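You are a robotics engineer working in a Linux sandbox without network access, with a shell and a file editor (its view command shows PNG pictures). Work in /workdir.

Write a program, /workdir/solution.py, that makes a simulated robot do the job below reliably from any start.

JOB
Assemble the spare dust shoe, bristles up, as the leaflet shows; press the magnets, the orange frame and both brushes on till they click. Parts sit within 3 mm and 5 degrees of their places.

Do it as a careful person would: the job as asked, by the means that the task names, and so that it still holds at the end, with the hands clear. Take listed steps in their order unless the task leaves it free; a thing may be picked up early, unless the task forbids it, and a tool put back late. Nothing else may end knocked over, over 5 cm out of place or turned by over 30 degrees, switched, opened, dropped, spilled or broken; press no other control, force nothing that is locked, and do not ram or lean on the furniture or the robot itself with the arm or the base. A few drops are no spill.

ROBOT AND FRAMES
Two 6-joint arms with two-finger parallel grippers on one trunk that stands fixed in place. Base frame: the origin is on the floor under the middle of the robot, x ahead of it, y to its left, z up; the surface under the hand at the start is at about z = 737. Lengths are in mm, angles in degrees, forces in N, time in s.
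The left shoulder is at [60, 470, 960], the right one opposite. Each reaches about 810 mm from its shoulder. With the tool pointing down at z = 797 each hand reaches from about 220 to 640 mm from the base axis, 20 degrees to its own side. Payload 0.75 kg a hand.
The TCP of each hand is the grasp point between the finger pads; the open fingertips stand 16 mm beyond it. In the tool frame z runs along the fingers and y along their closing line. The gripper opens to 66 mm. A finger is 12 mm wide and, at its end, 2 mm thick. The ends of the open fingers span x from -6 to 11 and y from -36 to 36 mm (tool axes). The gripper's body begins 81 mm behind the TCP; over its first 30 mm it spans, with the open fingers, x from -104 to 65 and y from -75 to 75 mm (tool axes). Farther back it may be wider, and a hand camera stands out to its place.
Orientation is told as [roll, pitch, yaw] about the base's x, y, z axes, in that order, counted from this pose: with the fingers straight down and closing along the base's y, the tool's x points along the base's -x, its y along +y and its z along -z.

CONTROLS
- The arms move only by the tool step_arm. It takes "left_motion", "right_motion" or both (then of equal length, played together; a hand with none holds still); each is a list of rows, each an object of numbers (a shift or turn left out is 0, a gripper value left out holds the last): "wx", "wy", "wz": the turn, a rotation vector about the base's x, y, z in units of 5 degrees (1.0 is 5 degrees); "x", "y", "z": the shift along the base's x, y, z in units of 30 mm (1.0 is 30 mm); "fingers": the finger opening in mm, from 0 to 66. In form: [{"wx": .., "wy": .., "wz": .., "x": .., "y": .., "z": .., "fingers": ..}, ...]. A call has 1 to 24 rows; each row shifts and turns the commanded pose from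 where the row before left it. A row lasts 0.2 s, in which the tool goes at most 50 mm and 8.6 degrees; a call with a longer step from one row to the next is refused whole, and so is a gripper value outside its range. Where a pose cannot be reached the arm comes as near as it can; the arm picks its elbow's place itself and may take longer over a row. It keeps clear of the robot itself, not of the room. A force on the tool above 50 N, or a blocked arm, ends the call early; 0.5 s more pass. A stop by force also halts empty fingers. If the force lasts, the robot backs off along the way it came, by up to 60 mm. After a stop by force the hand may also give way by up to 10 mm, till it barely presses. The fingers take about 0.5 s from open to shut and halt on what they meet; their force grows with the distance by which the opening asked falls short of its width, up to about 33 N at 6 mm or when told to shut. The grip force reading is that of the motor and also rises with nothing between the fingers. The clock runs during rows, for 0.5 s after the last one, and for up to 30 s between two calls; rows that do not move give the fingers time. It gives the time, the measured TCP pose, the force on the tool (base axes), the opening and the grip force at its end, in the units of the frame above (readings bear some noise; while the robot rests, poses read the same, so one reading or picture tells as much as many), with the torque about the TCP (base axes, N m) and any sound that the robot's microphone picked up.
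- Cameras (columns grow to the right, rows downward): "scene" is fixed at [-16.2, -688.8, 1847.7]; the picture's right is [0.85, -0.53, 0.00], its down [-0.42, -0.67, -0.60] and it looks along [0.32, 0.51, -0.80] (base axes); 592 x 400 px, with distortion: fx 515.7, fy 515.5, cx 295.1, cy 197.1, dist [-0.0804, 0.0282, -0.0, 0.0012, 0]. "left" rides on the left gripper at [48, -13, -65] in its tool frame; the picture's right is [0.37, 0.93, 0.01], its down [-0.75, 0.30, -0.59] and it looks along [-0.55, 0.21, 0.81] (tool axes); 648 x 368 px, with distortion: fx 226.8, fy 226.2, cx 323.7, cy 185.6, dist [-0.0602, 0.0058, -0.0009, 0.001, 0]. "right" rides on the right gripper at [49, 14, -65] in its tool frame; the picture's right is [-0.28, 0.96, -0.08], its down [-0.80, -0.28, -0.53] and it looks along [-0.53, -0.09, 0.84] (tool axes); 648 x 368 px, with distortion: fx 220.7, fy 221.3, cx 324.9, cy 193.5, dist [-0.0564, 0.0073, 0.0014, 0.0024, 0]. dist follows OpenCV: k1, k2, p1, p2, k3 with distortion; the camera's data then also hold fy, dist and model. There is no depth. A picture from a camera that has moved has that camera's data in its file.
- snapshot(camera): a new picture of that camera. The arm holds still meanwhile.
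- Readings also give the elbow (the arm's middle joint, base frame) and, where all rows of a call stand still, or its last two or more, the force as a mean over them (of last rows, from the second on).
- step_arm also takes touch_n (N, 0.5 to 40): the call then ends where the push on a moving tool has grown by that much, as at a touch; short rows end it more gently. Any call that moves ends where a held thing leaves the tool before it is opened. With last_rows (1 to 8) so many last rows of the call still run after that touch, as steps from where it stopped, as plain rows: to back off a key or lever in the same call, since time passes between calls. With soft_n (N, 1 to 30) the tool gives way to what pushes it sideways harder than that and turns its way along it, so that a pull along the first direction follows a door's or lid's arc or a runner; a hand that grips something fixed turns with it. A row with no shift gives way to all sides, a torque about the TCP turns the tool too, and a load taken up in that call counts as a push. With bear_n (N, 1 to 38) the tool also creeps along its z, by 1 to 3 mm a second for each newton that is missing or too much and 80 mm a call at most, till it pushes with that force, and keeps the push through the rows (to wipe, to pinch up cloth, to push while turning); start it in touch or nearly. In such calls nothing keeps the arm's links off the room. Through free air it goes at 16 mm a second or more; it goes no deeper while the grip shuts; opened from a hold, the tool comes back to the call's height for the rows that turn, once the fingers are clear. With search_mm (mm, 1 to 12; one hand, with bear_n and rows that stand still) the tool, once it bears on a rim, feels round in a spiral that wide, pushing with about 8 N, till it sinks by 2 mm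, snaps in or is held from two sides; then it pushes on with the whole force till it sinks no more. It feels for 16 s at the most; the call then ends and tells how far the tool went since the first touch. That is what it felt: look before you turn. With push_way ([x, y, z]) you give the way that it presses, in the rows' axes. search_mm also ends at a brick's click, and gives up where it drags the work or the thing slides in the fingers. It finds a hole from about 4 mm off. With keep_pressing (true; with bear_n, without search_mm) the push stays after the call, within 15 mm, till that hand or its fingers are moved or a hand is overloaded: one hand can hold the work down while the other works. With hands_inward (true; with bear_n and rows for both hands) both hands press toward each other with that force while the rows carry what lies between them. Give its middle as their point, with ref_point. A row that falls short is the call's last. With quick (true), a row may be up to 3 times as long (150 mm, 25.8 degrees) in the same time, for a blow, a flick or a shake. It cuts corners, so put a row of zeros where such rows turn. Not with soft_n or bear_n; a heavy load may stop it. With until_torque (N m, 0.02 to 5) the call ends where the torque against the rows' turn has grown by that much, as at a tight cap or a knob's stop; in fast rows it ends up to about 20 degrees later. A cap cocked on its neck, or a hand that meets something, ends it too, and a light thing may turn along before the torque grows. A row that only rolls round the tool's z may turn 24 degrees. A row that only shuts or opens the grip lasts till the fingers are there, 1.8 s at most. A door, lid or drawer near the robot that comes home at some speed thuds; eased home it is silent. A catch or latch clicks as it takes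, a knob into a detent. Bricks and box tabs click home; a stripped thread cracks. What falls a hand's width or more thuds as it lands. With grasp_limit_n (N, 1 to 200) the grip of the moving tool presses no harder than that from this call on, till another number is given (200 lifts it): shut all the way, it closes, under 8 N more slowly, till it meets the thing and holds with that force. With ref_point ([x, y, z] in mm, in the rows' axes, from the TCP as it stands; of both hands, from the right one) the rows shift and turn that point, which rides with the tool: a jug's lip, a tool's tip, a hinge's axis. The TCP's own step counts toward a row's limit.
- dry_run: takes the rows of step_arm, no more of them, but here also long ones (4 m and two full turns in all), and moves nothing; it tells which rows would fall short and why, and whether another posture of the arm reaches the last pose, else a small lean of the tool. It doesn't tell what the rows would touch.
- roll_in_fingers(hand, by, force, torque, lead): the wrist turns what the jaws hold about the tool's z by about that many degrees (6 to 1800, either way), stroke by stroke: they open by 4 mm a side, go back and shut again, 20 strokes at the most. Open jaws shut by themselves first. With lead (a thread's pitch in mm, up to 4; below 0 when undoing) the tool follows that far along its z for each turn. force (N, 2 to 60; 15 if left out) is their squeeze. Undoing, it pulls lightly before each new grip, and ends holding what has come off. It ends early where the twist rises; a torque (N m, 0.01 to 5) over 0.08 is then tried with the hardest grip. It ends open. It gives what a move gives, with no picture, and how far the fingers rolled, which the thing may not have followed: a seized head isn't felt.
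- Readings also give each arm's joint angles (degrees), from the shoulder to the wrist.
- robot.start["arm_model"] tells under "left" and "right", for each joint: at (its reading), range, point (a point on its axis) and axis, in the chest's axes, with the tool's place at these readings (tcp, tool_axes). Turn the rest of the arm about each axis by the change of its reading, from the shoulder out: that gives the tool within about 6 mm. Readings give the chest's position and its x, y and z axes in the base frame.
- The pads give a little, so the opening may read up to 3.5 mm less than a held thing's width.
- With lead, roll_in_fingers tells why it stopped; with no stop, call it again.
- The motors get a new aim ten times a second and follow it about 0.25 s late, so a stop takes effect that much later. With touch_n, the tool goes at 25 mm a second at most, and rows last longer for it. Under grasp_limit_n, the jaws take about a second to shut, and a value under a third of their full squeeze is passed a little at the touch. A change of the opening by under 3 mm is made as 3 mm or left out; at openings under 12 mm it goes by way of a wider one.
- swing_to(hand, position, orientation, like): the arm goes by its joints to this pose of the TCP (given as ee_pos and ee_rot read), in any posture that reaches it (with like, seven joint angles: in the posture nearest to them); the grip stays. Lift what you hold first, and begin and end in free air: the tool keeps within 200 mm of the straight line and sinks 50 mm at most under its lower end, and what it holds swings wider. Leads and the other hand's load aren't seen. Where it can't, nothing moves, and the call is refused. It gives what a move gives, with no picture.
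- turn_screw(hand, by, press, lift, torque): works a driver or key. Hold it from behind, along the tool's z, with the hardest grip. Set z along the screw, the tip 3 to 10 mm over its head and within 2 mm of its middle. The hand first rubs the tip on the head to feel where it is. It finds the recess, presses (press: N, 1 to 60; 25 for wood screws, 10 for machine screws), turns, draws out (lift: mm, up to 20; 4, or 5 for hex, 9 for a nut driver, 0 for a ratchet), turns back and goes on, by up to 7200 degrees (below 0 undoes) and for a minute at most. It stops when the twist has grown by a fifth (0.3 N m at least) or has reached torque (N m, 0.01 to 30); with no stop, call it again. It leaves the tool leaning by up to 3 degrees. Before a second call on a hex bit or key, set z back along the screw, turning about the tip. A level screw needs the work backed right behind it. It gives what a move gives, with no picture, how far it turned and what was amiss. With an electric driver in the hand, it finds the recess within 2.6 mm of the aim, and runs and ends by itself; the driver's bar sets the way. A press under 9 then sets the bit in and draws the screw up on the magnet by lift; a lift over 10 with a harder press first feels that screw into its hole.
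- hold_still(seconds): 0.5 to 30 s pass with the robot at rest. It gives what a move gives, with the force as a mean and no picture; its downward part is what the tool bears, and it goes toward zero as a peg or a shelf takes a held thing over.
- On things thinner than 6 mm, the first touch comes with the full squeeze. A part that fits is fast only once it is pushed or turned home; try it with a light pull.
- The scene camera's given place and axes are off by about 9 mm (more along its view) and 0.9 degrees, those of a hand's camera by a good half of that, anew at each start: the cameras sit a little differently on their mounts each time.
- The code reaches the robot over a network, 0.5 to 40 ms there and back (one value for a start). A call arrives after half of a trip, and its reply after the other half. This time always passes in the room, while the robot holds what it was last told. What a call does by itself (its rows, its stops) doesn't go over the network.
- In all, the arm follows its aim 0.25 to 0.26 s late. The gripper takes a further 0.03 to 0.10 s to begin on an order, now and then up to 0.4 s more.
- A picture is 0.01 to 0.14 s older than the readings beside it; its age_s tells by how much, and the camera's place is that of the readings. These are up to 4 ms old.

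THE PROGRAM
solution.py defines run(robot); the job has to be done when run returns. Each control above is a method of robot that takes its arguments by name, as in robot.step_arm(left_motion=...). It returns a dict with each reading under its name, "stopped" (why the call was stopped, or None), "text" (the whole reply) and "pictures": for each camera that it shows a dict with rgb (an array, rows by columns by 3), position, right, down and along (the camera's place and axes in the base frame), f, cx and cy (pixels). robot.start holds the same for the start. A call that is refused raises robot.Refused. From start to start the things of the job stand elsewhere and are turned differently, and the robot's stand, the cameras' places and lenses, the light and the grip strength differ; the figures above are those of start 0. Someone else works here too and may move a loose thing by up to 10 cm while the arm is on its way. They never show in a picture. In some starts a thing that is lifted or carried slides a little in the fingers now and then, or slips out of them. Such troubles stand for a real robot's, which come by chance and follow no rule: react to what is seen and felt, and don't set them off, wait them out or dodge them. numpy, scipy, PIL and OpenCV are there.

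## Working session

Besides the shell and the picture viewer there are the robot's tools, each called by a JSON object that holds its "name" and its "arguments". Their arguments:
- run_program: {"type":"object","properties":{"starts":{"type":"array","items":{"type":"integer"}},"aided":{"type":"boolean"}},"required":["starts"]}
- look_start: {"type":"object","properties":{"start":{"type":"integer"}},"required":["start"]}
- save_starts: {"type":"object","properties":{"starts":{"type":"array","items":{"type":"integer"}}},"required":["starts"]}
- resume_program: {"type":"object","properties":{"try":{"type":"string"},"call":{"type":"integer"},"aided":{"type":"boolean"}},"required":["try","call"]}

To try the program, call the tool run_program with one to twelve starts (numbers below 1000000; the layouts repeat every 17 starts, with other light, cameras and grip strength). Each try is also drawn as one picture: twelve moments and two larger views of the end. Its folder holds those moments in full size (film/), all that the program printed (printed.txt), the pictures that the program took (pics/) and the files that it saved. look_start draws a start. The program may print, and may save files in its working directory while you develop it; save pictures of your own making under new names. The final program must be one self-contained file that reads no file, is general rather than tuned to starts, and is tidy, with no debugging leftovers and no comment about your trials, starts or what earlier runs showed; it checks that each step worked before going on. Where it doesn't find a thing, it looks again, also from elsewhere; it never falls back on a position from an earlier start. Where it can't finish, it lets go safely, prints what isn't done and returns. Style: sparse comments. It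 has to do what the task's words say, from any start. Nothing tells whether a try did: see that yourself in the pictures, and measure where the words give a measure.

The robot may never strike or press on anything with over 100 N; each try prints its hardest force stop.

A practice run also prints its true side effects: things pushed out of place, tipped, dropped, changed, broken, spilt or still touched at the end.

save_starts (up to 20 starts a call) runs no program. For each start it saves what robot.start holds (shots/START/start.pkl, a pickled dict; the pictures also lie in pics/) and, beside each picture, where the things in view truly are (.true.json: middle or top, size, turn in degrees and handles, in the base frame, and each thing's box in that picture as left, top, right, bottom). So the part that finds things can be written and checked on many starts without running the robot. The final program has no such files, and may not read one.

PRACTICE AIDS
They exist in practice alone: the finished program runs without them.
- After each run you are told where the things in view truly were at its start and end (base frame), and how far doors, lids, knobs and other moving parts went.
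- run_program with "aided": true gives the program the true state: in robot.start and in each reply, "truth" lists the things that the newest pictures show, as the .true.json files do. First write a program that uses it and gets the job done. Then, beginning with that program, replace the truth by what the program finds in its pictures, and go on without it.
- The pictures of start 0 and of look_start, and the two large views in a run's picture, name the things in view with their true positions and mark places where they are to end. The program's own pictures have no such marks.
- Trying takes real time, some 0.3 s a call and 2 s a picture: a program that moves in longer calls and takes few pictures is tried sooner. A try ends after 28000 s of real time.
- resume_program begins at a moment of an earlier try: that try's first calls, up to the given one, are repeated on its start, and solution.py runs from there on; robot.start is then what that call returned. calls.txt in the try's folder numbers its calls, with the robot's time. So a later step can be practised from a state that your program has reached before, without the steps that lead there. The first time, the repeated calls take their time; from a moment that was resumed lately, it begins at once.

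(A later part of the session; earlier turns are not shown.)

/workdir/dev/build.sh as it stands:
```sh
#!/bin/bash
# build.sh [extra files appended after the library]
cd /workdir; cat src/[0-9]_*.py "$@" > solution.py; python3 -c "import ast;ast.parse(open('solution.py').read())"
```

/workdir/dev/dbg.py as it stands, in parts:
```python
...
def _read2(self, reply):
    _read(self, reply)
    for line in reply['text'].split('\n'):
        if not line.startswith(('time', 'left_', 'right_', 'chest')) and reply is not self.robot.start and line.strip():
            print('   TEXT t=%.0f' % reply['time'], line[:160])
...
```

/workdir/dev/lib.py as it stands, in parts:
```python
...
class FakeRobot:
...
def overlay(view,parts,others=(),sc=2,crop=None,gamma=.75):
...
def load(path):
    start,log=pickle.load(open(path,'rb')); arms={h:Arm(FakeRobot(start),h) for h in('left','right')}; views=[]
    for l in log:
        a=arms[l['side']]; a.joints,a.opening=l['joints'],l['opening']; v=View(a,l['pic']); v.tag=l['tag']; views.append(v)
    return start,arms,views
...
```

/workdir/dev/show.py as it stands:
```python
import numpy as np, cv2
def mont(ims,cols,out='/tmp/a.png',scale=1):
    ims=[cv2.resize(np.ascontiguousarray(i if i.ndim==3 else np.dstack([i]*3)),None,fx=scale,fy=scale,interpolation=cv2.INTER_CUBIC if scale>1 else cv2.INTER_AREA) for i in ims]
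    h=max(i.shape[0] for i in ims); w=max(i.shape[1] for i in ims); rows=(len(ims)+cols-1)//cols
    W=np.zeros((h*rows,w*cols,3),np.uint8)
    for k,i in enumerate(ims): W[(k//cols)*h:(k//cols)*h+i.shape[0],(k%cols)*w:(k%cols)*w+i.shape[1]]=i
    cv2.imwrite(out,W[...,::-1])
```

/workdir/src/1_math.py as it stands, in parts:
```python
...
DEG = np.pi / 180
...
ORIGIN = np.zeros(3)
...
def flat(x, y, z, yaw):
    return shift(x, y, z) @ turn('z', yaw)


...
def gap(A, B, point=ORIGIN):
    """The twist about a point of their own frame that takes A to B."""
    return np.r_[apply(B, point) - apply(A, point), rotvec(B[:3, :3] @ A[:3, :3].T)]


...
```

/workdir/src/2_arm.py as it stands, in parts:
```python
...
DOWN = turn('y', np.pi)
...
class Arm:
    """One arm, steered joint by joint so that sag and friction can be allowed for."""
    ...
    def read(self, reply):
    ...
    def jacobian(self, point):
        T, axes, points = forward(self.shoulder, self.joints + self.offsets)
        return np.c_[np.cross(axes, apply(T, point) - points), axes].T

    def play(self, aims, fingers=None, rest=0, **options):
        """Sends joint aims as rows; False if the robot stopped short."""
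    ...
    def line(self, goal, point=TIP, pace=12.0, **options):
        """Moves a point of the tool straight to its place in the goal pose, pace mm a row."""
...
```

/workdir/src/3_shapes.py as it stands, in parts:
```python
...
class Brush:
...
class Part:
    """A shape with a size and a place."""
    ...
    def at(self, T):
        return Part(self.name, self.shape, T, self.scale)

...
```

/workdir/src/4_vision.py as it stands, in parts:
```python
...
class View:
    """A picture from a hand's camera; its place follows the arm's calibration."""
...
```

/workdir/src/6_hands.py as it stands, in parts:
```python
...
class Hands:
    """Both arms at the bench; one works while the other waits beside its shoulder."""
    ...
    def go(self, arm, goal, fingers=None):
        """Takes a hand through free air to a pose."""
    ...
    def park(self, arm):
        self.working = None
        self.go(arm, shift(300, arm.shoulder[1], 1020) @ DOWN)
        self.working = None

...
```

{"name": "run_program", "arguments": {"starts": [12], "aided": true}}

```text
start 12: the program ran to its end; ended at 238 s after 157 calls; force stops 0; side effects: none; picture: runs/007_start12/film.png
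truly, at the start (base frame, mm): dust shoe body middle [425.0, 59.0, 754.0], turned -85.0 degrees; spindle collar middle [433.0, 383.0, 757.0], turned 68.0 degrees; hose grille middle [290.0, -46.0, 756.0], turned 4.0 degrees; magnet plug middle [331.0, -162.0, 752.0], turned 116.0 degrees; magnet plug middle [473.0, 202.0, 752.0], turned -138.0 degrees; brush frame middle [300.0, 94.0, 754.0], turned -90.0 degrees; wide brush middle [362.0, 289.0, 768.0], turned 40.0 degrees; narrow brush middle [396.0, -121.0, 768.0], turned -60.0 degrees; jog wheel middle [341.0, 484.0, 757.0], turned -72.0 degrees; selector knob middle [500.0, 479.0, 757.0], turned -111.0 degrees; crank handle middle [506.0, 546.0, 756.0], turned -39.0 degrees; selector knob middle [547.0, 515.0, 757.0], turned -48.0 degrees; leaflet middle [644.0, 98.0, 878.0], turned -94.0 degrees; front shell middle [419.0, 634.0, 752.0], turned -99.0 degrees; controller case middle [416.0, 728.0, 756.0], turned -96.0 degrees
truly, at the end (base frame, mm): dust shoe body middle [424.0, 59.0, 754.0], turned -85.0 degrees; spindle collar middle [421.0, 97.0, 761.0], turned 23.0 degrees; hose grille middle [428.0, 11.0, 766.0], turned -101.0 degrees; magnet plug middle [331.0, -162.0, 752.0], turned 116.0 degrees; magnet plug middle [473.0, 202.0, 752.0], turned -138.0 degrees; brush frame middle [300.0, 94.0, 754.0], turned -90.0 degrees; wide brush middle [362.0, 289.0, 768.0], turned 40.0 degrees; narrow brush middle [396.0, -121.0, 768.0], turned -60.0 degrees; leaflet middle [644.0, 98.0, 878.0], turned -94.0 degrees; jog wheel middle [341.0, 484.0, 757.0], turned -72.0 degrees; selector knob middle [500.0, 479.0, 757.0], turned -111.0 degrees; front shell middle [419.0, 634.0, 752.0], turned -99.0 degrees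; crank handle middle [506.0, 546.0, 756.0], turned -39.0 degrees; selector knob middle [547.0, 515.0, 757.0], turned -48.0 degrees; controller case middle [416.0, 728.0, 756.0], turned -96.0 degrees
 -0.25  0.37  0.09 -0.12 -0.15]
   settle True [-0.09 -0.25  0.37  0.09 -0.12 -0.15]
   TEXT t=205 right joints allow a turn about the tool's z of: [280.0, -60.0]
   closed, width 11.8 tip [293.25 -49.14  11.86] open 11.5 F [-4.8 -6.9  3.4]
   track #27 grille [-1.22 -1.07 -0.  ] share 0.77 n 20
   TEXT t=208 right joints allow a turn about the tool's z of: [280.0, -70.0]
   lifted tip [293.   -51.55  85.13] open 11.5 F [-0.6 -1.1 -5.7]
   TEXT t=213 right joints allow a turn about the tool's z of: [170.0, -170.0]
   track #29 body [-0.24  0.01  0.07] share 0.92 n 133
   TEXT t=216 right joints allow a turn about the tool's z of: [170.0, -170.0]
   track #30 body [-0.22  0.11 -0.01] share 0.93 n 110
   TEXT t=218 right joints allow a turn about the tool's z of: [170.0, -170.0]
   TEXT t=219 right joints allow a turn about the tool's z of: [170.0, -170.0]
   TEXT t=220 right joints allow a turn about the tool's z of: [170.0, -170.0]
   TEXT t=220 right joints allow a turn about the tool's z of: [170.0, -170.0]
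   TEXT t=221 right joints allow a turn about the tool's z of: [170.0, -170.0]
   TEXT t=222 right joints allow a turn about the tool's z of: [170.0, -170.0]
   TEXT t=223 right joints allow a turn about the tool's z of: [170.0, -170.0]
   settle False [ 0.61  1.12  2.18  0.23 -0.33  0.13]
   track #31 body [-1.11 -0.26 -0.65] share 0.88 n 100
   TEXT t=224 right joints allow a turn about the tool's z of: [170.0, -170.0]
   TEXT t=225 right joints allow a turn about the tool's z of: [170.0, -170.0]
   TEXT t=226 right joints allow a turn about the tool's z of: [170.0, -170.0]
   TEXT t=226 right joints allow a turn about the tool's z of: [170.0, -170.0]
   TEXT t=227 right joints allow a turn about the tool's z of: [170.0, -170.0]
   TEXT t=228 right joints allow a turn about the tool's z of: [170.0, -170.0]
   settle False [-0.9   0.42  0.26 -0.03 -0.23 -0.18]
   TEXT t=229 right joints allow a turn about the tool's z of: [170.0, -170.0]
   h 0.0 [ 0.74  1.07  3.18  0.27 -0.48 -0.16] [-10.7 -12.2   1.7]
   TEXT t=231 right joints allow a turn about the tool's z of: [170.0, -170.0]
   bear [-1.51 -2.29 -5.8  -0.66  0.24 -0.19] [4.9 4.1 4.5]
   TEXT t=232 right joints allow a turn about the tool's z of: [170.0, -170.0]
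   TEXT t=234 right joints allow a turn about the tool's z of: [170.0, -170.0]
   TEXT t=236 right joints allow a turn about the tool's z of: [170.0, -170.0]
   TEXT t=237 right joints allow a turn about the tool's z of: [170.0, -170.0]
```

```bash
cd /workdir && sed -i "s/('time', 'left_', 'right_', 'chest')/('time', 'left_', 'right_', 'chest', 'left joints', 'right joints')/" dev/dbg.py; grep -v "joints allow" runs/007_start12/printed.txt
```

```text
body 0.57 [428.58  55.74 762.61] -85
frame 0.78 [304.01  91.78 750.79] -90
wide brush 0.51 [370.3  288.06 750.79] 40
narrow brush 0.38 [ 401.16 -126.25  750.79] -60
collar 0.42 [438.71 379.4  757.69] 3
grille 0.68 [294.35 -47.89 752.76] 4
magnet 1 0.7 [478.75 199.11 752.76] 127
magnet 2 0.54 [ 334.88 -163.73  752.76] 27
level 746.8488539645392 scale 0.9851972011398371
   track #14 magnet 1 LOST
stand magnet 1 []
   track #15 magnet 2 [ -1.56  -0.59 -11.05] share 0.62 n 15
stand magnet 2 []
move collar left cost 0.012671836909687612 lean 0.0 lever 0.0
   track #16 collar [ 0.56  0.09 -0.  ] share 0.69 n 56
   track #17 collar [ 0.12 -0.06  0.  ] share 0.69 n 56
   arrive [ 1.7  -1.52  0.77 -0.08 -0.23 -0.37]
   settle True [-0.09 -0.31 -0.79 -0.03  0.24  0.12]
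   closed, width 56.2 tip [440.14 379.8   11.08] open 55.2 F [1.3 0.  3.8]
   track #18 collar [ 1.14  0.24 -0.  ] share 0.62 n 46
   lifted tip [436.75 381.19  83.65] open 55.2 F [-0.5  1.1 -6.3]
   track #20 body [0.55 0.18 0.01] share 0.86 n 113
   track #21 body [-0.02 -0.21  0.09] share 1.00 n 126
   settle False [-0.38 -0.37  0.61 -0.16  0.06  0.12]
   track #22 body [0.03 0.1  0.  ] share 0.98 n 111
   settle False [ 0.34 -2.38  1.43 -0.72 -0.23 -0.09]
   h 0.0 [-0.45 -0.89  2.09 -0.11  0.22 -0.16] [-8.7  9.3  1.4]
   h -2.0 [-1.44  0.66 -1.02  0.04  0.23 -0.21] [ 2.6 -2.   3.1]
   h -4.0 [ 0.99 -0.97 -2.25 -0.17 -0.31 -0.16] [-3.3  3.8  2.4]
   h -6.0 [-0.43  0.26 -5.32  0.13  0.07 -0.12] [ 1.7 -1.1  2.4]
   h -8.0 [-0.64  0.76 -7.32  0.23  0.07 -0.16] [ 1.7 -1.4  3.1]
   h -10.0 [-1.22  1.32 -9.84  0.39  0.22 -0.08] [-1.8  0.4  2.1]
   h -12.0 [ -0.63   0.74 -10.49   0.26   0.09  -0.08] [ 0.8 -1.4  2.8]
   bear [ -0.36   0.64 -10.51   0.21   0.04  -0.07] [-1.8  1.6  9. ]
move grille right cost 0.7679192992014683 lean 12.0 lever 0.0
   track #25 grille [ 0.56 -0.83  0.  ] share 1.00 n 40
   track #26 grille [ 0.27 -0.09  0.  ] share 1.00 n 38
   arrive [-0.09 -0.25  0.37  0.09 -0.12 -0.15]
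   settle True [-0.09 -0.25  0.37  0.09 -0.12 -0.15]
   closed, width 11.8 tip [293.25 -49.14  11.86] open 11.5 F [-4.8 -6.9  3.4]
   track #27 grille [-1.22 -1.07 -0.  ] share 0.77 n 20
   lifted tip [293.   -51.55  85.13] open 11.5 F [-0.6 -1.1 -5.7]
   track #29 body [-0.24  0.01  0.07] share 0.92 n 133
   track #30 body [-0.22  0.11 -0.01] share 0.93 n 110
   settle False [ 0.61  1.12  2.18  0.23 -0.33  0.13]
   track #31 body [-1.11 -0.26 -0.65] share 0.88 n 100
   settle False [-0.9   0.42  0.26 -0.03 -0.23 -0.18]
   h 0.0 [ 0.74  1.07  3.18  0.27 -0.48 -0.16] [-10.7 -12.2   1.7]
   bear [-1.51 -2.29 -5.8  -0.66  0.24 -0.19] [4.9 4.1 4.5]
```

```bash
cd /workdir && cat >> dev/lib.py <<'E'
def shape_of(name,cls): return Brush(45,1) if name=='wide brush' else Brush(47,-1) if name=='narrow brush' else globals()[cls]()
def replay(run):
    path=glob.glob(f'/workdir/runs/{run}*/log.pkl')[0]; start,log=pickle.load(open(path,'rb')); views=[]
    for i,l in enumerate(log):
        a=Arm(FakeRobot(start),l['side']); c=[m for m in log[i:] if m['side']==l['side'] and np.any(m['cal'][0])]; c=c[0] if c else l
        a.offsets,a.mount,a.table_tone,a.shoulder=c['cal']; a.joints,a.opening=l['joints'],l['opening']
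        if l['load']: a.load=Part(l['load'][0],shape_of(*l['load'][:2]),l['load'][2],l['scale'])
        v=View(a,l['pic']); v.index=i; v.level,v.scale=c['level'],c['scale']
        v.parts={n:Part(n,shape_of(n,cl),T,c['scale']) for n,cl,T in (l['parts'] or c['parts']) if T is not None}
        if a.load: v.parts[a.load.name]=a.load.at(v.tool@a.load.pose)
        views.append(v)
    return views
E
cat > dev/see.py <<'E'
# see.py run cols scale crop  idx[:part] ...
from lib import *
vs=replay(sys.argv[1]); cols,sc,crop=int(sys.argv[2]),float(sys.argv[3]),int(sys.argv[4]); ims=[]
for a in sys.argv[5:]:
    i,*n=a.split(':'); v=vs[int(i)]; ps=[p for k in n for m,p in v.parts.items() if m.startswith(k.lstrip('-').replace('_',' '))]
    if n and n[0][0]=='-':
        class N: 
            middle=ps[0].shape.middle
            def outline(s,e): return (np.zeros((0,3)),)*3
        ps=[Part('x',N(),ps[0].pose,ps[0].scale)]
    im=np.ascontiguousarray(overlay(v,ps,list(v.parts.values()),sc,crop if ps else None)[::-1,::-1]); cv2.putText(im,i,(4,16),0,.55,(255,255,0),2); ims.append(im)
mont(ims,cols)
E
cd dev; python3 see.py 007 4 4 200 14:magnet_1 14:-magnet_1 15:magnet_2 15:-magnet_2 16:collar 17:collar 26:grille 27:grille; cp /tmp/a.png /tmp/b.png; python3 see.py 007 3 1 0 18:collar 22:body:collar 24:body 27:grille 31:body:grille 33:body
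```

```text
(no output)
```

View /tmp/b.png

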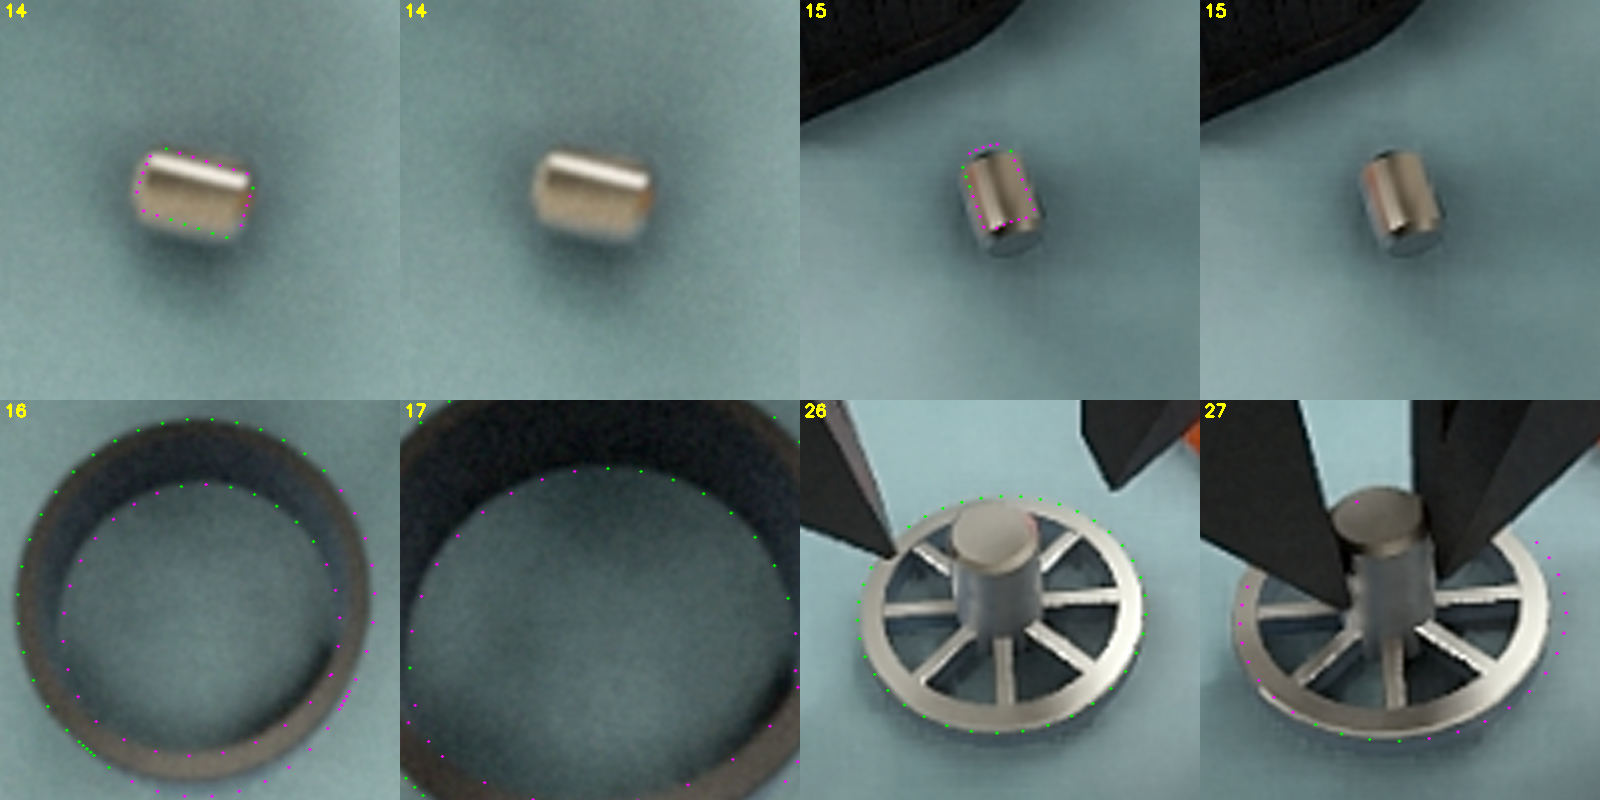

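View /tmp/a.png

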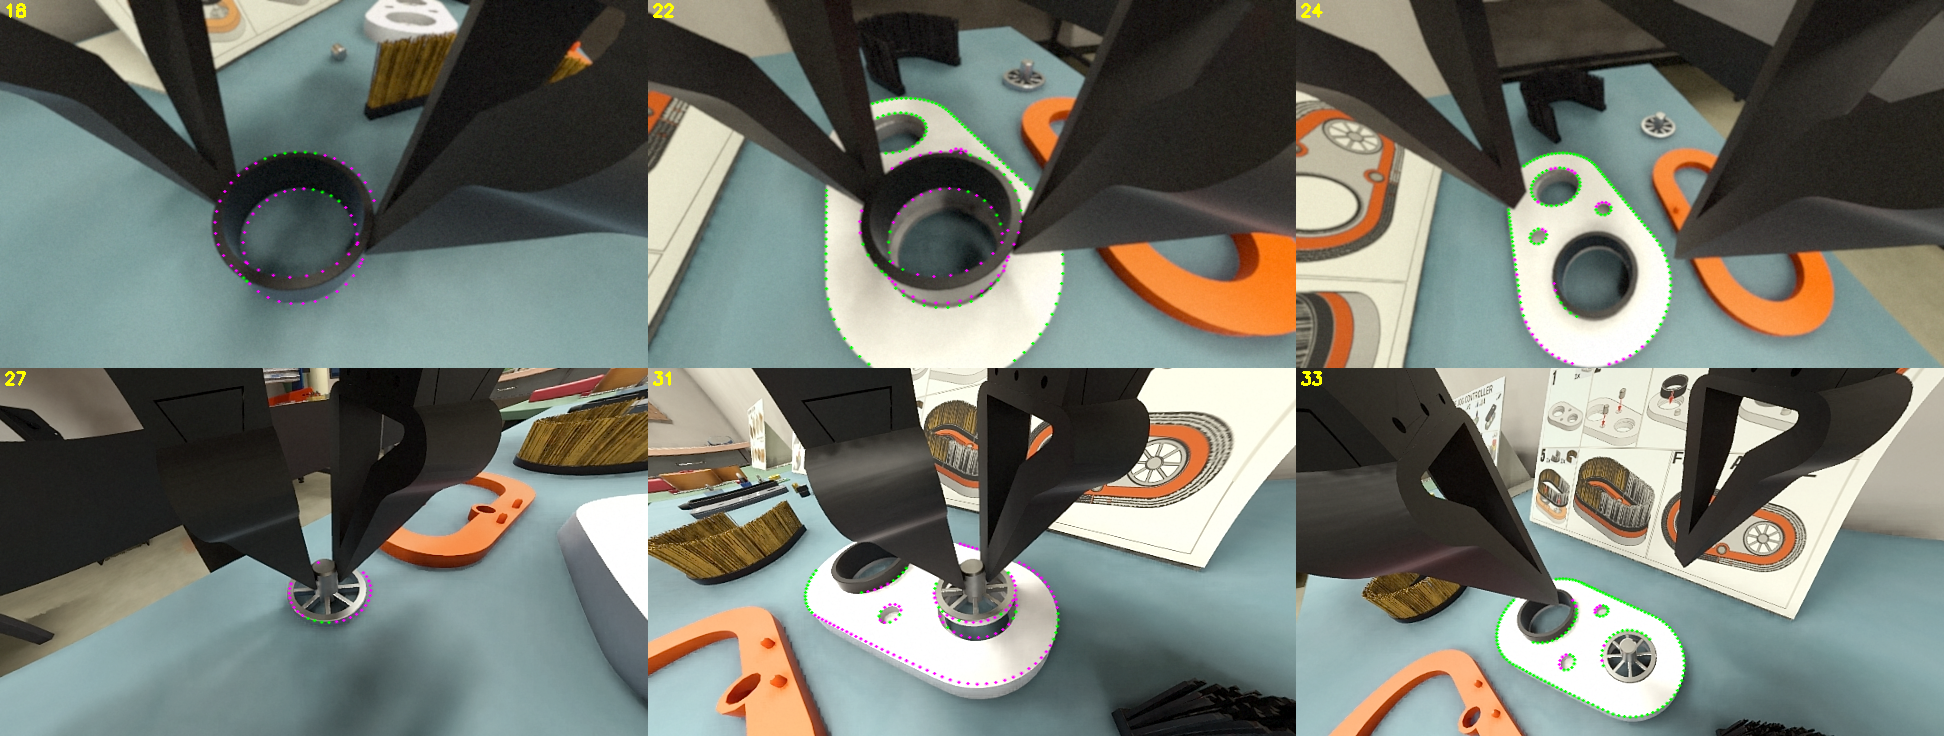

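```bash
cd /workdir && cat >> dev/dbg.py <<'E'
_MOVES = []
_play = Arm.play
def _play2(self, aims, *a, **k):
    r = _play(self, aims, *a, **k)
    _MOVES.append(dict(side=self.side, aims=np.array(aims), aim=self.aim.copy(), q=self.joints.copy(), tau=self.jacobian(ORIGIN).T @ np.r_[self.force, self.torque] / 1000,
                       lead=self.lead.copy(), heading=self.heading.copy(), view=len(_LOG), k=k, ok=r))
    return r
Arm.play = _play2
_save0 = _save
def _save(robot):
    _save0(robot); _pk.dump(_MOVES, open('moves.pkl', 'wb'))


E
cat > dev/x_2r.py <<'E'
def run(robot):
    try:
        H=Hands(robot); rng=np.random.default_rng(1)
        for arm in H.arms: H.park(arm)
        for arm,xy in zip(H.arms,((400,120),(380,-20))):
            T=flat(*xy,860,0)@DOWN; H.go(arm,T); a0=arm.aim.copy()
            # staircase of the aim, all joints together, small then larger steps
            for step,n in((.25,12),(.6,6),(1.5,3)):
                for sg in(1,-1,1,-1)[:4 if step>.3 else 2]:
                    for k in range(n): arm.play([arm.aim+sg*step*np.array([.3,.7,-.5,.3,.3,.4])*DEG],rest=2)
            for k in range(4): arm.play([],rest=2)
    finally: _save(robot)
E
dev/build.sh dev/dbg.py dev/x_2r.py
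```

```text
(no output)
```

{"name": "run_program", "arguments": {"starts": [12], "aided": true}}

```text
start 12: the program ran to its end; ended at 161 s after 133 calls; force stops 0; side effects: none; picture: runs/008_start12/film.png
truly, at the start (base frame, mm): dust shoe body middle [425.0, 59.0, 754.0], turned -85.0 degrees; spindle collar middle [433.0, 383.0, 757.0], turned 68.0 degrees; hose grille middle [290.0, -46.0, 756.0], turned 4.0 degrees; magnet plug middle [331.0, -162.0, 752.0], turned 116.0 degrees; magnet plug middle [473.0, 202.0, 752.0], turned -138.0 degrees; brush frame middle [300.0, 94.0, 754.0], turned -90.0 degrees; wide brush middle [362.0, 289.0, 768.0], turned 40.0 degrees; narrow brush middle [396.0, -121.0, 768.0], turned -60.0 degrees; jog wheel middle [341.0, 484.0, 757.0], turned -72.0 degrees; selector knob middle [500.0, 479.0, 757.0], turned -111.0 degrees; crank handle middle [506.0, 546.0, 756.0], turned -39.0 degrees; selector knob middle [547.0, 515.0, 757.0], turned -48.0 degrees; leaflet middle [644.0, 98.0, 878.0], turned -94.0 degrees; front shell middle [419.0, 634.0, 752.0], turned -99.0 degrees; controller case middle [416.0, 728.0, 756.0], turned -96.0 degrees
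truly, at the end (base frame, mm): dust shoe body middle [425.0, 59.0, 754.0], turned -85.0 degrees; spindle collar middle [433.0, 383.0, 757.0], turned 68.0 degrees; hose grille middle [290.0, -46.0, 756.0], turned 4.0 degrees; magnet plug middle [331.0, -162.0, 752.0], turned 116.0 degrees; magnet plug middle [473.0, 202.0, 752.0], turned -138.0 degrees; brush frame middle [300.0, 94.0, 754.0], turned -90.0 degrees; wide brush middle [362.0, 289.0, 768.0], turned 40.0 degrees; narrow brush middle [396.0, -121.0, 768.0], turned -60.0 degrees; jog wheel middle [341.0, 484.0, 757.0], turned -72.0 degrees; leaflet middle [644.0, 98.0, 878.0], turned -94.0 degrees; selector knob middle [500.0, 479.0, 757.0], turned -111.0 degrees; front shell middle [419.0, 634.0, 752.0], turned -99.0 degrees; crank handle middle [506.0, 546.0, 756.0], turned -39.0 degrees; selector knob middle [547.0, 515.0, 757.0], turned -48.0 degrees; controller case middle [416.0, 728.0, 756.0], turned -96.0 degrees
```

```bash
cd /workdir && cat > dev/pm.py <<'E'
import pickle,glob,sys,numpy as np,cv2
M=pickle.load(open(glob.glob(f'/workdir/runs/{sys.argv[1]}*/moves.pkl')[0],'rb')); D=np.pi/180
a,b=(int(sys.argv[2]),int(sys.argv[3])) if len(sys.argv)>2 else (0,len(M)); M=M[a:b]
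K=np.array([110,240,230,40,100,25]); W=1800; Hh=220; im=np.full((6*Hh,W,3),255,np.uint8); xs=np.linspace(40,W-10,len(M))
for j in range(6):
    lead=np.array([m['aim'][j]-m['q'][j] for m in M])/D; tau=np.array([-m['tau'][j]/K[j] for m in M])/D; dq=np.r_[0,np.diff([m['q'][j] for m in M])]/D
    sc=Hh/2/[.6,1.5,1.1,.6,.6,.8][j]; mid=np.median(lead-tau); y0=j*Hh+Hh/2
    for g in np.arange(-2,2.01,.25):
        if abs(g*sc)<Hh/2: cv2.line(im,(30,int(y0-g*sc)),(W,int(y0-g*sc)),(220,220,220) if g else (120,120,120)); cv2.putText(im,'%.2f'%g,(0,int(y0-g*sc)+3),0,.3,(0,0,0))
    for x,d in zip(xs,dq): cv2.line(im,(int(x),int(y0)),(int(x),int(y0-np.clip(d*sc,-Hh/2,Hh/2))),(0,190,0),3)
    for v,c in((lead-mid,(0,0,255)),(tau,(255,0,0))): cv2.polylines(im,[np.c_[xs,y0-np.clip(v*sc,-Hh/2,Hh/2)].astype(np.int32)],False,c,1,cv2.LINE_AA)
    cv2.putText(im,'j%d mid %.2f'%(j,mid),(40,j*Hh+14),0,.5,(0,0,0))
for i in range(0,len(M),10): cv2.putText(im,str(i+a),(int(xs[i]),6*Hh-3),0,.4,(0,0,0))
cv2.imwrite('/tmp/a.png',im)
E
python3 dev/pm.py 008
```

```text
(no output)
```

View /tmp/a.png

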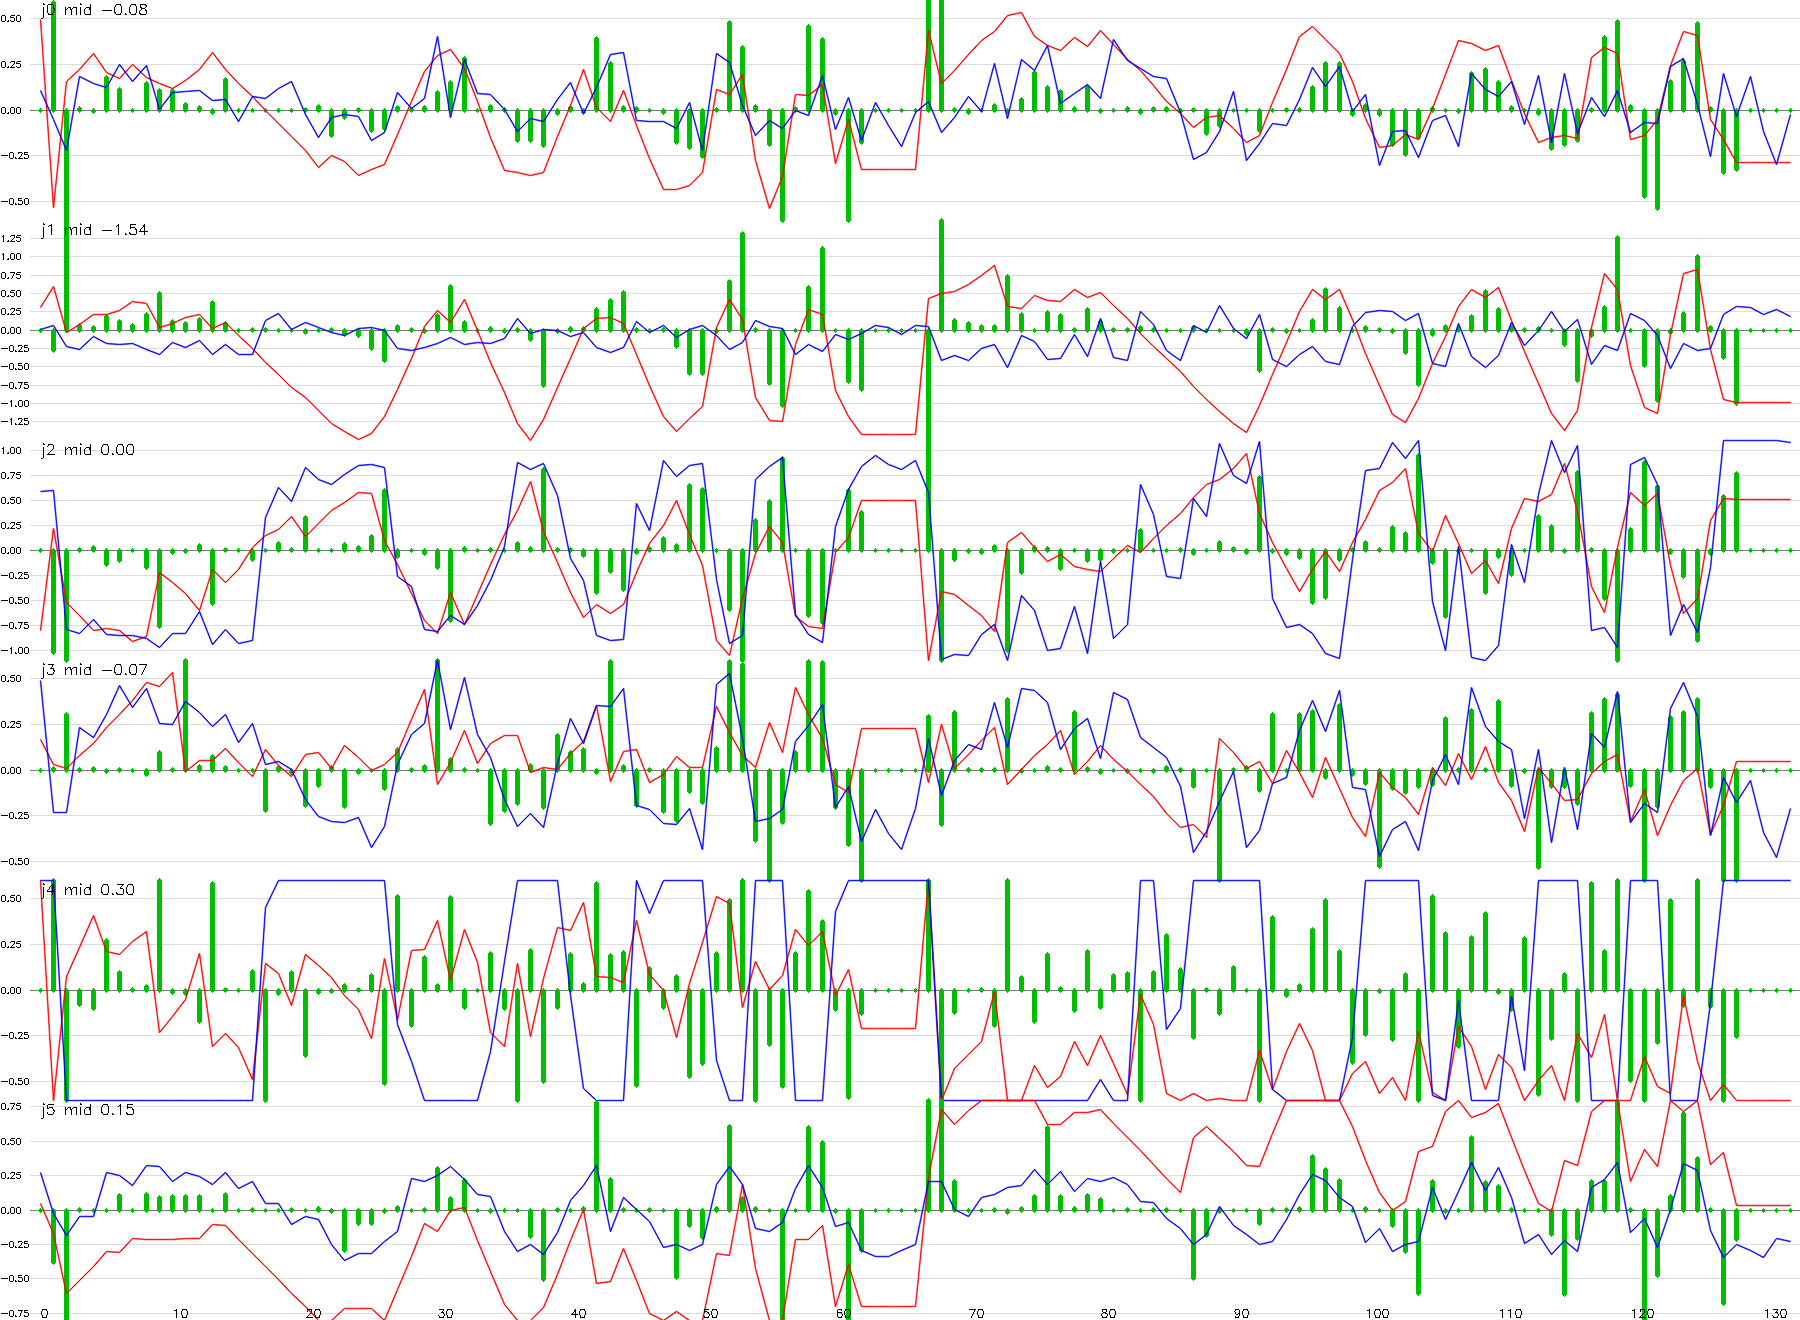

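```bash
cd /workdir && cat > dev/x_2r.py <<'E'
def run(robot):
    try:
        H=Hands(robot)
        for arm in H.arms: H.park(arm)
        arm=H.arms[0]; T=flat(400,120,860,0)@DOWN; H.go(arm,T); q0=arm.joints.copy(); P0=arm.pose
        def do(tag,rows,n=1,**k):
            for _ in range(n):
                arm.read(robot.step_arm(left_motion=rows+[{'x':0}],**k)); print(tag,(arm.joints-q0)/DEG,(gap(P0,arm.pose)/_U)[:3],arm.force)
        do('tiny',[{'x':1e-4}],6)
        do('roll',[{'wz':1},{'wz':-1}],6)
        do('updown',[{'z':1},{'z':-.5},{'z':-.5}],6)
        do('updown slow',[{'z':1},{'z':-.5},{'z':-.3},{'z':-.1},{'z':-.1}],6)
        do('touch',[{'z':.8},{'z':-.4},{'z':-.4}],5,touch_n=35)
        do('soft',[{'z':.8},{'z':-.4},{'z':-.4}],5,soft_n=30)
        do('soft tiny',[{'x':1e-4}],5,soft_n=30)
        do('soft x',[{'x':.3/30}],8,soft_n=30)
    finally: _save(robot)
E
dev/build.sh dev/dbg.py dev/x_2r.py
```

```text
(no output)
```

{"name": "run_program", "arguments": {"starts": [12], "aided": true}}

```text
start 12: the program ran to its end; ended at 73 s after 50 calls; force stops 0; side effects: none; picture: runs/009_start12/film.png
truly, at the start (base frame, mm): dust shoe body middle [425.0, 59.0, 754.0], turned -85.0 degrees; spindle collar middle [433.0, 383.0, 757.0], turned 68.0 degrees; hose grille middle [290.0, -46.0, 756.0], turned 4.0 degrees; magnet plug middle [331.0, -162.0, 752.0], turned 116.0 degrees; magnet plug middle [473.0, 202.0, 752.0], turned -138.0 degrees; brush frame middle [300.0, 94.0, 754.0], turned -90.0 degrees; wide brush middle [362.0, 289.0, 768.0], turned 40.0 degrees; narrow brush middle [396.0, -121.0, 768.0], turned -60.0 degrees; jog wheel middle [341.0, 484.0, 757.0], turned -72.0 degrees; selector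 knob middle [500.0, 479.0, 757.0], turned -111.0 degrees; crank handle middle [506.0, 546.0, 756.0], turned -39.0 degrees; selector knob middle [547.0, 515.0, 757.0], turned -48.0 degrees; leaflet middle [644.0, 98.0, 878.0], turned -94.0 degrees; front shell middle [419.0, 634.0, 752.0], turned -99.0 degrees; controller case middle [416.0, 728.0, 756.0], turned -96.0 degrees
truly, at the end (base frame, mm): dust shoe body middle [425.0, 59.0, 754.0], turned -85.0 degrees; spindle collar middle [433.0, 383.0, 757.0], turned 68.0 degrees; hose grille middle [290.0, -46.0, 756.0], turned 4.0 degrees; magnet plug middle [331.0, -162.0, 752.0], turned 116.0 degrees; magnet plug middle [473.0, 202.0, 752.0], turned -138.0 degrees; brush frame middle [300.0, 94.0, 754.0], turned -90.0 degrees; wide brush middle [362.0, 289.0, 768.0], turned 40.0 degrees; narrow brush middle [396.0, -121.0, 768.0], turned -60.0 degrees; leaflet middle [644.0, 98.0, 878.0], turned -94.0 degrees; jog wheel middle [341.0, 484.0, 757.0], turned -72.0 degrees; selector knob middle [500.0, 479.0, 757.0], turned -111.0 degrees; selector knob middle [547.0, 515.0, 757.0], turned -48.0 degrees
7 -1.5  3.5]
updown [ 0.1  -0.12 -1.1  -0.09  0.5  -0.29] [ 3.63 -2.87  6.37] [1.4 0.1 3.1]
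updown slow [ 0.1  -0.06 -1.17 -0.08  0.7  -0.29] [ 3.33 -2.55  6.17] [ 0.2 -0.1  2.8]
updown slow [ 0.1  -0.09 -1.   -0.08  0.39 -0.29] [ 3.48 -2.7   5.62] [ 0.4 -0.9  4.3]
updown slow [ 0.1  -0.1  -1.08 -0.09  0.52 -0.29] [ 3.51 -2.75  6.08] [ 0.4 -0.8  2.2]
updown slow [ 0.1  -0.13 -1.09 -0.09  0.51 -0.29] [ 3.57 -2.89  6.44] [ 1.3 -1.6  3.8]
updown slow [ 0.12 -0.27 -0.8  -0.08  0.4  -0.29] [ 3.02 -2.    6.15] [ 0.9 -1.9  3.2]
updown slow [ 0.14 -0.09 -0.89 -0.06  0.3  -0.29] [ 3.55 -2.28  5.12] [ 1.4 -1.6  3.4]
touch [ 0.12 -0.12 -1.02 -0.07  0.49 -0.29] [ 3.54 -2.44  5.98] [ 2.  -1.4  3.2]
touch [ 0.12 -0.08 -1.16 -0.08  0.51 -0.29] [ 3.93 -2.92  6.33] [ 0.9 -1.5  3. ]
touch [ 0.13 -0.24 -0.99 -0.06  0.52 -0.29] [ 3.52 -2.33  6.81] [ 0.9 -1.4  3.7]
touch [ 0.12 -0.02 -1.08 -0.08  0.43 -0.29] [ 3.72 -2.71  5.34] [ 1.8 -1.6  3.3]
touch [ 0.12  0.03 -1.29 -0.08  0.58 -0.29] [ 4.15 -3.14  6.  ] [ 1.7 -1.3  3.4]
soft [ 0.12  0.02 -1.18 -0.08  0.51 -0.29] [ 3.88 -2.87  5.52] [ 1.7 -1.6  4. ]
soft [ 0.12  0.03 -1.2  -0.08  0.47 -0.29] [ 4.03 -3.02  5.51] [ 1.3 -2.2  4.6]
soft [ 0.12  0.03 -1.19 -0.07  0.49 -0.29] [ 3.96 -2.93  5.47] [ 2.  -1.5  2.1]
soft [ 0.12  0.03 -1.09 -0.08  0.49 -0.29] [ 3.56 -2.55  4.98] [ 1.6 -2.   3.9]
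soft [ 0.12  0.04 -1.19 -0.07  0.49 -0.29] [ 3.95 -2.93  5.39] [ 1.5 -2.7  2.2]
soft tiny [ 0.12  0.04 -1.17 -0.07  0.49 -0.29] [ 3.88 -2.86  5.3 ] [ 1.2 -1.   2.6]
soft tiny [ 0.12  0.04 -1.17 -0.07  0.49 -0.29] [ 3.88 -2.86  5.3 ] [ 1.5 -1.4  3.6]
soft tiny [ 0.12  0.04 -1.17 -0.07  0.49 -0.29] [ 3.88 -2.86  5.3 ] [ 2.  -1.2  3.3]
soft tiny [ 0.12  0.04 -1.17 -0.07  0.49 -0.29] [ 3.88 -2.86  5.3 ] [ 1.4 -1.9  3.2]
soft tiny [ 0.12  0.04 -1.17 -0.07  0.49 -0.29] [ 3.88 -2.86  5.3 ] [ 1.7 -1.2  3.9]
soft x [ 0.12  0.04 -1.17 -0.07  0.49 -0.29] [ 3.88 -2.86  5.3 ] [ 1.6 -1.9  2.7]
soft x [ 0.12  0.04 -1.17 -0.07  0.49 -0.29] [ 3.88 -2.86  5.3 ] [ 1.7 -1.4  3.7]
soft x [ 0.12  0.04 -1.17 -0.07  0.49 -0.29] [ 3.88 -2.86  5.3 ] [ 1.7 -2.9  3.5]
soft x [ 0.14  0.19 -1.2  -0.07  0.51 -0.29] [ 3.86 -2.6   4.16] [-1.3  2.   1.9]
soft x [ 0.14  0.19 -1.2  -0.07  0.51 -0.29] [ 3.86 -2.6   4.16] [-1.9  1.4  1.2]
soft x [ 0.14  0.19 -1.2  -0.07  0.51 -0.29] [ 3.86 -2.6   4.16] [-1.9  0.8  2.4]
soft x [ 0.13  0.29 -1.19 -0.08  0.52 -0.29] [ 3.58 -2.49  3.17] [-4.5  4.6  0.8]
soft x [ 0.13  0.29 -1.19 -0.08  0.52 -0.29] [ 3.58 -2.49  3.17] [-3.   2.8  1.3]
```

```bash
cd /workdir && head -30 runs/009_start12/printed.txt
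```

```text
tiny [0. 0. 0. 0. 0. 0.] [0. 0. 0.] [-7.   6.2  0.3]
tiny [0. 0. 0. 0. 0. 0.] [0. 0. 0.] [-7.4  8.1  1.4]
tiny [0. 0. 0. 0. 0. 0.] [0. 0. 0.] [-6.9  6.4  1.2]
tiny [0. 0. 0. 0. 0. 0.] [0. 0. 0.] [-6.5  7.3  0.9]
tiny [0. 0. 0. 0. 0. 0.] [0. 0. 0.] [-6.8  6.5  0.7]
tiny [0. 0. 0. 0. 0. 0.] [0. 0. 0.] [-7.   6.5  1.5]
roll [ 0.02  0.02 -0.07  0.01  0.02 -0.7 ] [ 0.31 -0.07  0.12] [-4.8  5.4  0.6]
roll [ 0.11  0.02 -0.07 -0.19  0.02 -0.2 ] [0.43 0.04 0.12] [-3.9  2.5  0.4]
roll [ 0.09  0.03 -0.06  0.1   0.01 -1.09] [0.97 0.61 0.05] [-4.7  5.2  0. ]
roll [ 0.09  0.03 -0.06  0.01  0.02 -0.68] [0.74 0.43 0.03] [-4.6  4.6  0.4]
roll [ 0.11  0.03 -0.06 -0.18  0.02 -0.38] [0.42 0.11 0.03] [-4.   3.3 -0.2]
roll [ 0.09  0.04 -0.06 -0.19  0.02 -0.39] [ 0.25 -0.05 -0.04] [-4.3  3.7  0.9]
updown [ 0.12 -0.01 -0.91 -0.08  0.29 -0.29] [ 3.36 -2.42  4.49] [ 0.  -1.1  2.9]
updown [ 0.1  -0.1  -1.2  -0.09  0.59 -0.29] [ 3.72 -3.04  6.63] [ 0.9 -1.2  3.2]
updown [ 0.1  -0.07 -1.26 -0.09  0.61 -0.29] [ 3.87 -3.19  6.66] [ 1.  -0.8  3.4]
updown [ 0.1  -0.15 -1.12 -0.09  0.59 -0.29] [ 3.53 -2.76  6.65] [ 1.  -1.6  3.5]
updown [ 0.1  -0.01 -1.3  -0.09  0.59 -0.29] [ 4.02 -3.34  6.39] [ 0.7 -1.5  3.5]
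updown [ 0.1  -0.12 -1.1  -0.09  0.5  -0.29] [ 3.63 -2.87  6.37] [1.4 0.1 3.1]
updown slow [ 0.1  -0.06 -1.17 -0.08  0.7  -0.29] [ 3.33 -2.55  6.17] [ 0.2 -0.1  2.8]
updown slow [ 0.1  -0.09 -1.   -0.08  0.39 -0.29] [ 3.48 -2.7   5.62] [ 0.4 -0.9  4.3]
updown slow [ 0.1  -0.1  -1.08 -0.09  0.52 -0.29] [ 3.51 -2.75  6.08] [ 0.4 -0.8  2.2]
updown slow [ 0.1  -0.13 -1.09 -0.09  0.51 -0.29] [ 3.57 -2.89  6.44] [ 1.3 -1.6  3.8]
updown slow [ 0.12 -0.27 -0.8  -0.08  0.4  -0.29] [ 3.02 -2.    6.15] [ 0.9 -1.9  3.2]
updown slow [ 0.14 -0.09 -0.89 -0.06  0.3  -0.29] [ 3.55 -2.28  5.12] [ 1.4 -1.6  3.4]
touch [ 0.12 -0.12 -1.02 -0.07  0.49 -0.29] [ 3.54 -2.44  5.98] [ 2.  -1.4  3.2]
touch [ 0.12 -0.08 -1.16 -0.08  0.51 -0.29] [ 3.93 -2.92  6.33] [ 0.9 -1.5  3. ]
touch [ 0.13 -0.24 -0.99 -0.06  0.52 -0.29] [ 3.52 -2.33  6.81] [ 0.9 -1.4  3.7]
touch [ 0.12 -0.02 -1.08 -0.08  0.43 -0.29] [ 3.72 -2.71  5.34] [ 1.8 -1.6  3.3]
touch [ 0.12  0.03 -1.29 -0.08  0.58 -0.29] [ 4.15 -3.14  6.  ] [ 1.7 -1.3  3.4]
soft [ 0.12  0.02 -1.18 -0.08  0.51 -0.29] [ 3.88 -2.87  5.52] [ 1.7 -1.6  4. ]
```

```bash
cd /workdir && cat > dev/x_2r.py <<'E'
def run(robot):
    try:
        H=Hands(robot)
        for arm in H.arms: H.park(arm)
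        arm=H.arms[0]; T=flat(400,120,860,0)@DOWN; H.go(arm,T); q0=arm.joints.copy(); a0=arm.aim.copy(); out=open('o.txt','w')
        def do(tag,d,n,kick,j,**k):
            r=[]
            for _ in range(n):
                a=arm.aim+np.array(d)*DEG; arm.play(([a+np.array(kick)*DEG] if kick else [])+[a],rest=1,**k); r.append((arm.joints-q0-arm.aim+a0)/DEG)
            r=np.array(r); print(tag,'sd',r[2:].std(0),file=out)
            for i in j: print('    j%d'%i,r[:,i],file=out)
        for name,k in(('plain',{}),('soft',dict(soft_n=30))):
            do(name+' j4',[0,0,0,0,.07,0],14,None,[4],**k)
            do(name+' j4 kick',[0,0,0,0,.07,0],12,[0,0,0,0,0,3],[4,5],**k)
            do(name+' j5',[0,0,0,0,0,-.13],14,None,[5],**k)
            do(name+' j3 kick',[0,0,0,.07,0,0],12,[0,0,0,0,0,3],[3,4],**k)
        do('soft j4 back kick',[0,0,0,-.07,-.07,0],12,[0,0,0,0,0,1.5],[3,4,5],soft_n=30)
        do('soft arm kick',[.08,.15,.15,0,0,0],16,[0,0,0,0,0,3],[0,1,2,3,4],soft_n=30)
        do('soft arm back',[-.08,-.2,-.2,0,0,0],16,[0,0,0,0,0,3],[0,1,2,3,4],soft_n=30)
    finally: _save(robot); out.close()
E
dev/build.sh dev/dbg.py dev/x_2r.py
```

```text
(no output)
```

{"name": "run_program", "arguments": {"starts": [12], "aided": true}}

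```text
start 12: the program ran to its end; ended at 165 s after 151 calls; force stops 0; side effects: none; picture: runs/010_start12/film.png
truly, at the start (base frame, mm): dust shoe body middle [425.0, 59.0, 754.0], turned -85.0 degrees; spindle collar middle [433.0, 383.0, 757.0], turned 68.0 degrees; hose grille middle [290.0, -46.0, 756.0], turned 4.0 degrees; magnet plug middle [331.0, -162.0, 752.0], turned 116.0 degrees; magnet plug middle [473.0, 202.0, 752.0], turned -138.0 degrees; brush frame middle [300.0, 94.0, 754.0], turned -90.0 degrees; wide brush middle [362.0, 289.0, 768.0], turned 40.0 degrees; narrow brush middle [396.0, -121.0, 768.0], turned -60.0 degrees; jog wheel middle [341.0, 484.0, 757.0], turned -72.0 degrees; selector knob middle [500.0, 479.0, 757.0], turned -111.0 degrees; crank handle middle [506.0, 546.0, 756.0], turned -39.0 degrees; selector knob middle [547.0, 515.0, 757.0], turned -48.0 degrees; leaflet middle [644.0, 98.0, 878.0], turned -94.0 degrees; front shell middle [419.0, 634.0, 752.0], turned -99.0 degrees; controller case middle [416.0, 728.0, 756.0], turned -96.0 degrees
truly, at the end (base frame, mm): dust shoe body middle [425.0, 59.0, 754.0], turned -85.0 degrees; spindle collar middle [433.0, 383.0, 757.0], turned 68.0 degrees; hose grille middle [290.0, -46.0, 756.0], turned 4.0 degrees; magnet plug middle [331.0, -162.0, 752.0], turned 116.0 degrees; magnet plug middle [473.0, 202.0, 752.0], turned -138.0 degrees; brush frame middle [300.0, 94.0, 754.0], turned -90.0 degrees; wide brush middle [362.0, 289.0, 768.0], turned 40.0 degrees; narrow brush middle [396.0, -121.0, 768.0], turned -60.0 degrees; leaflet middle [644.0, 98.0, 878.0], turned -94.0 degrees; jog wheel middle [341.0, 484.0, 757.0],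 turned -72.0 degrees; selector knob middle [500.0, 479.0, 757.0], turned -111.0 degrees; selector knob middle [547.0, 515.0, 757.0], turned -48.0 degrees; crank handle middle [506.0, 546.0, 756.0], turned -39.0 degrees
```

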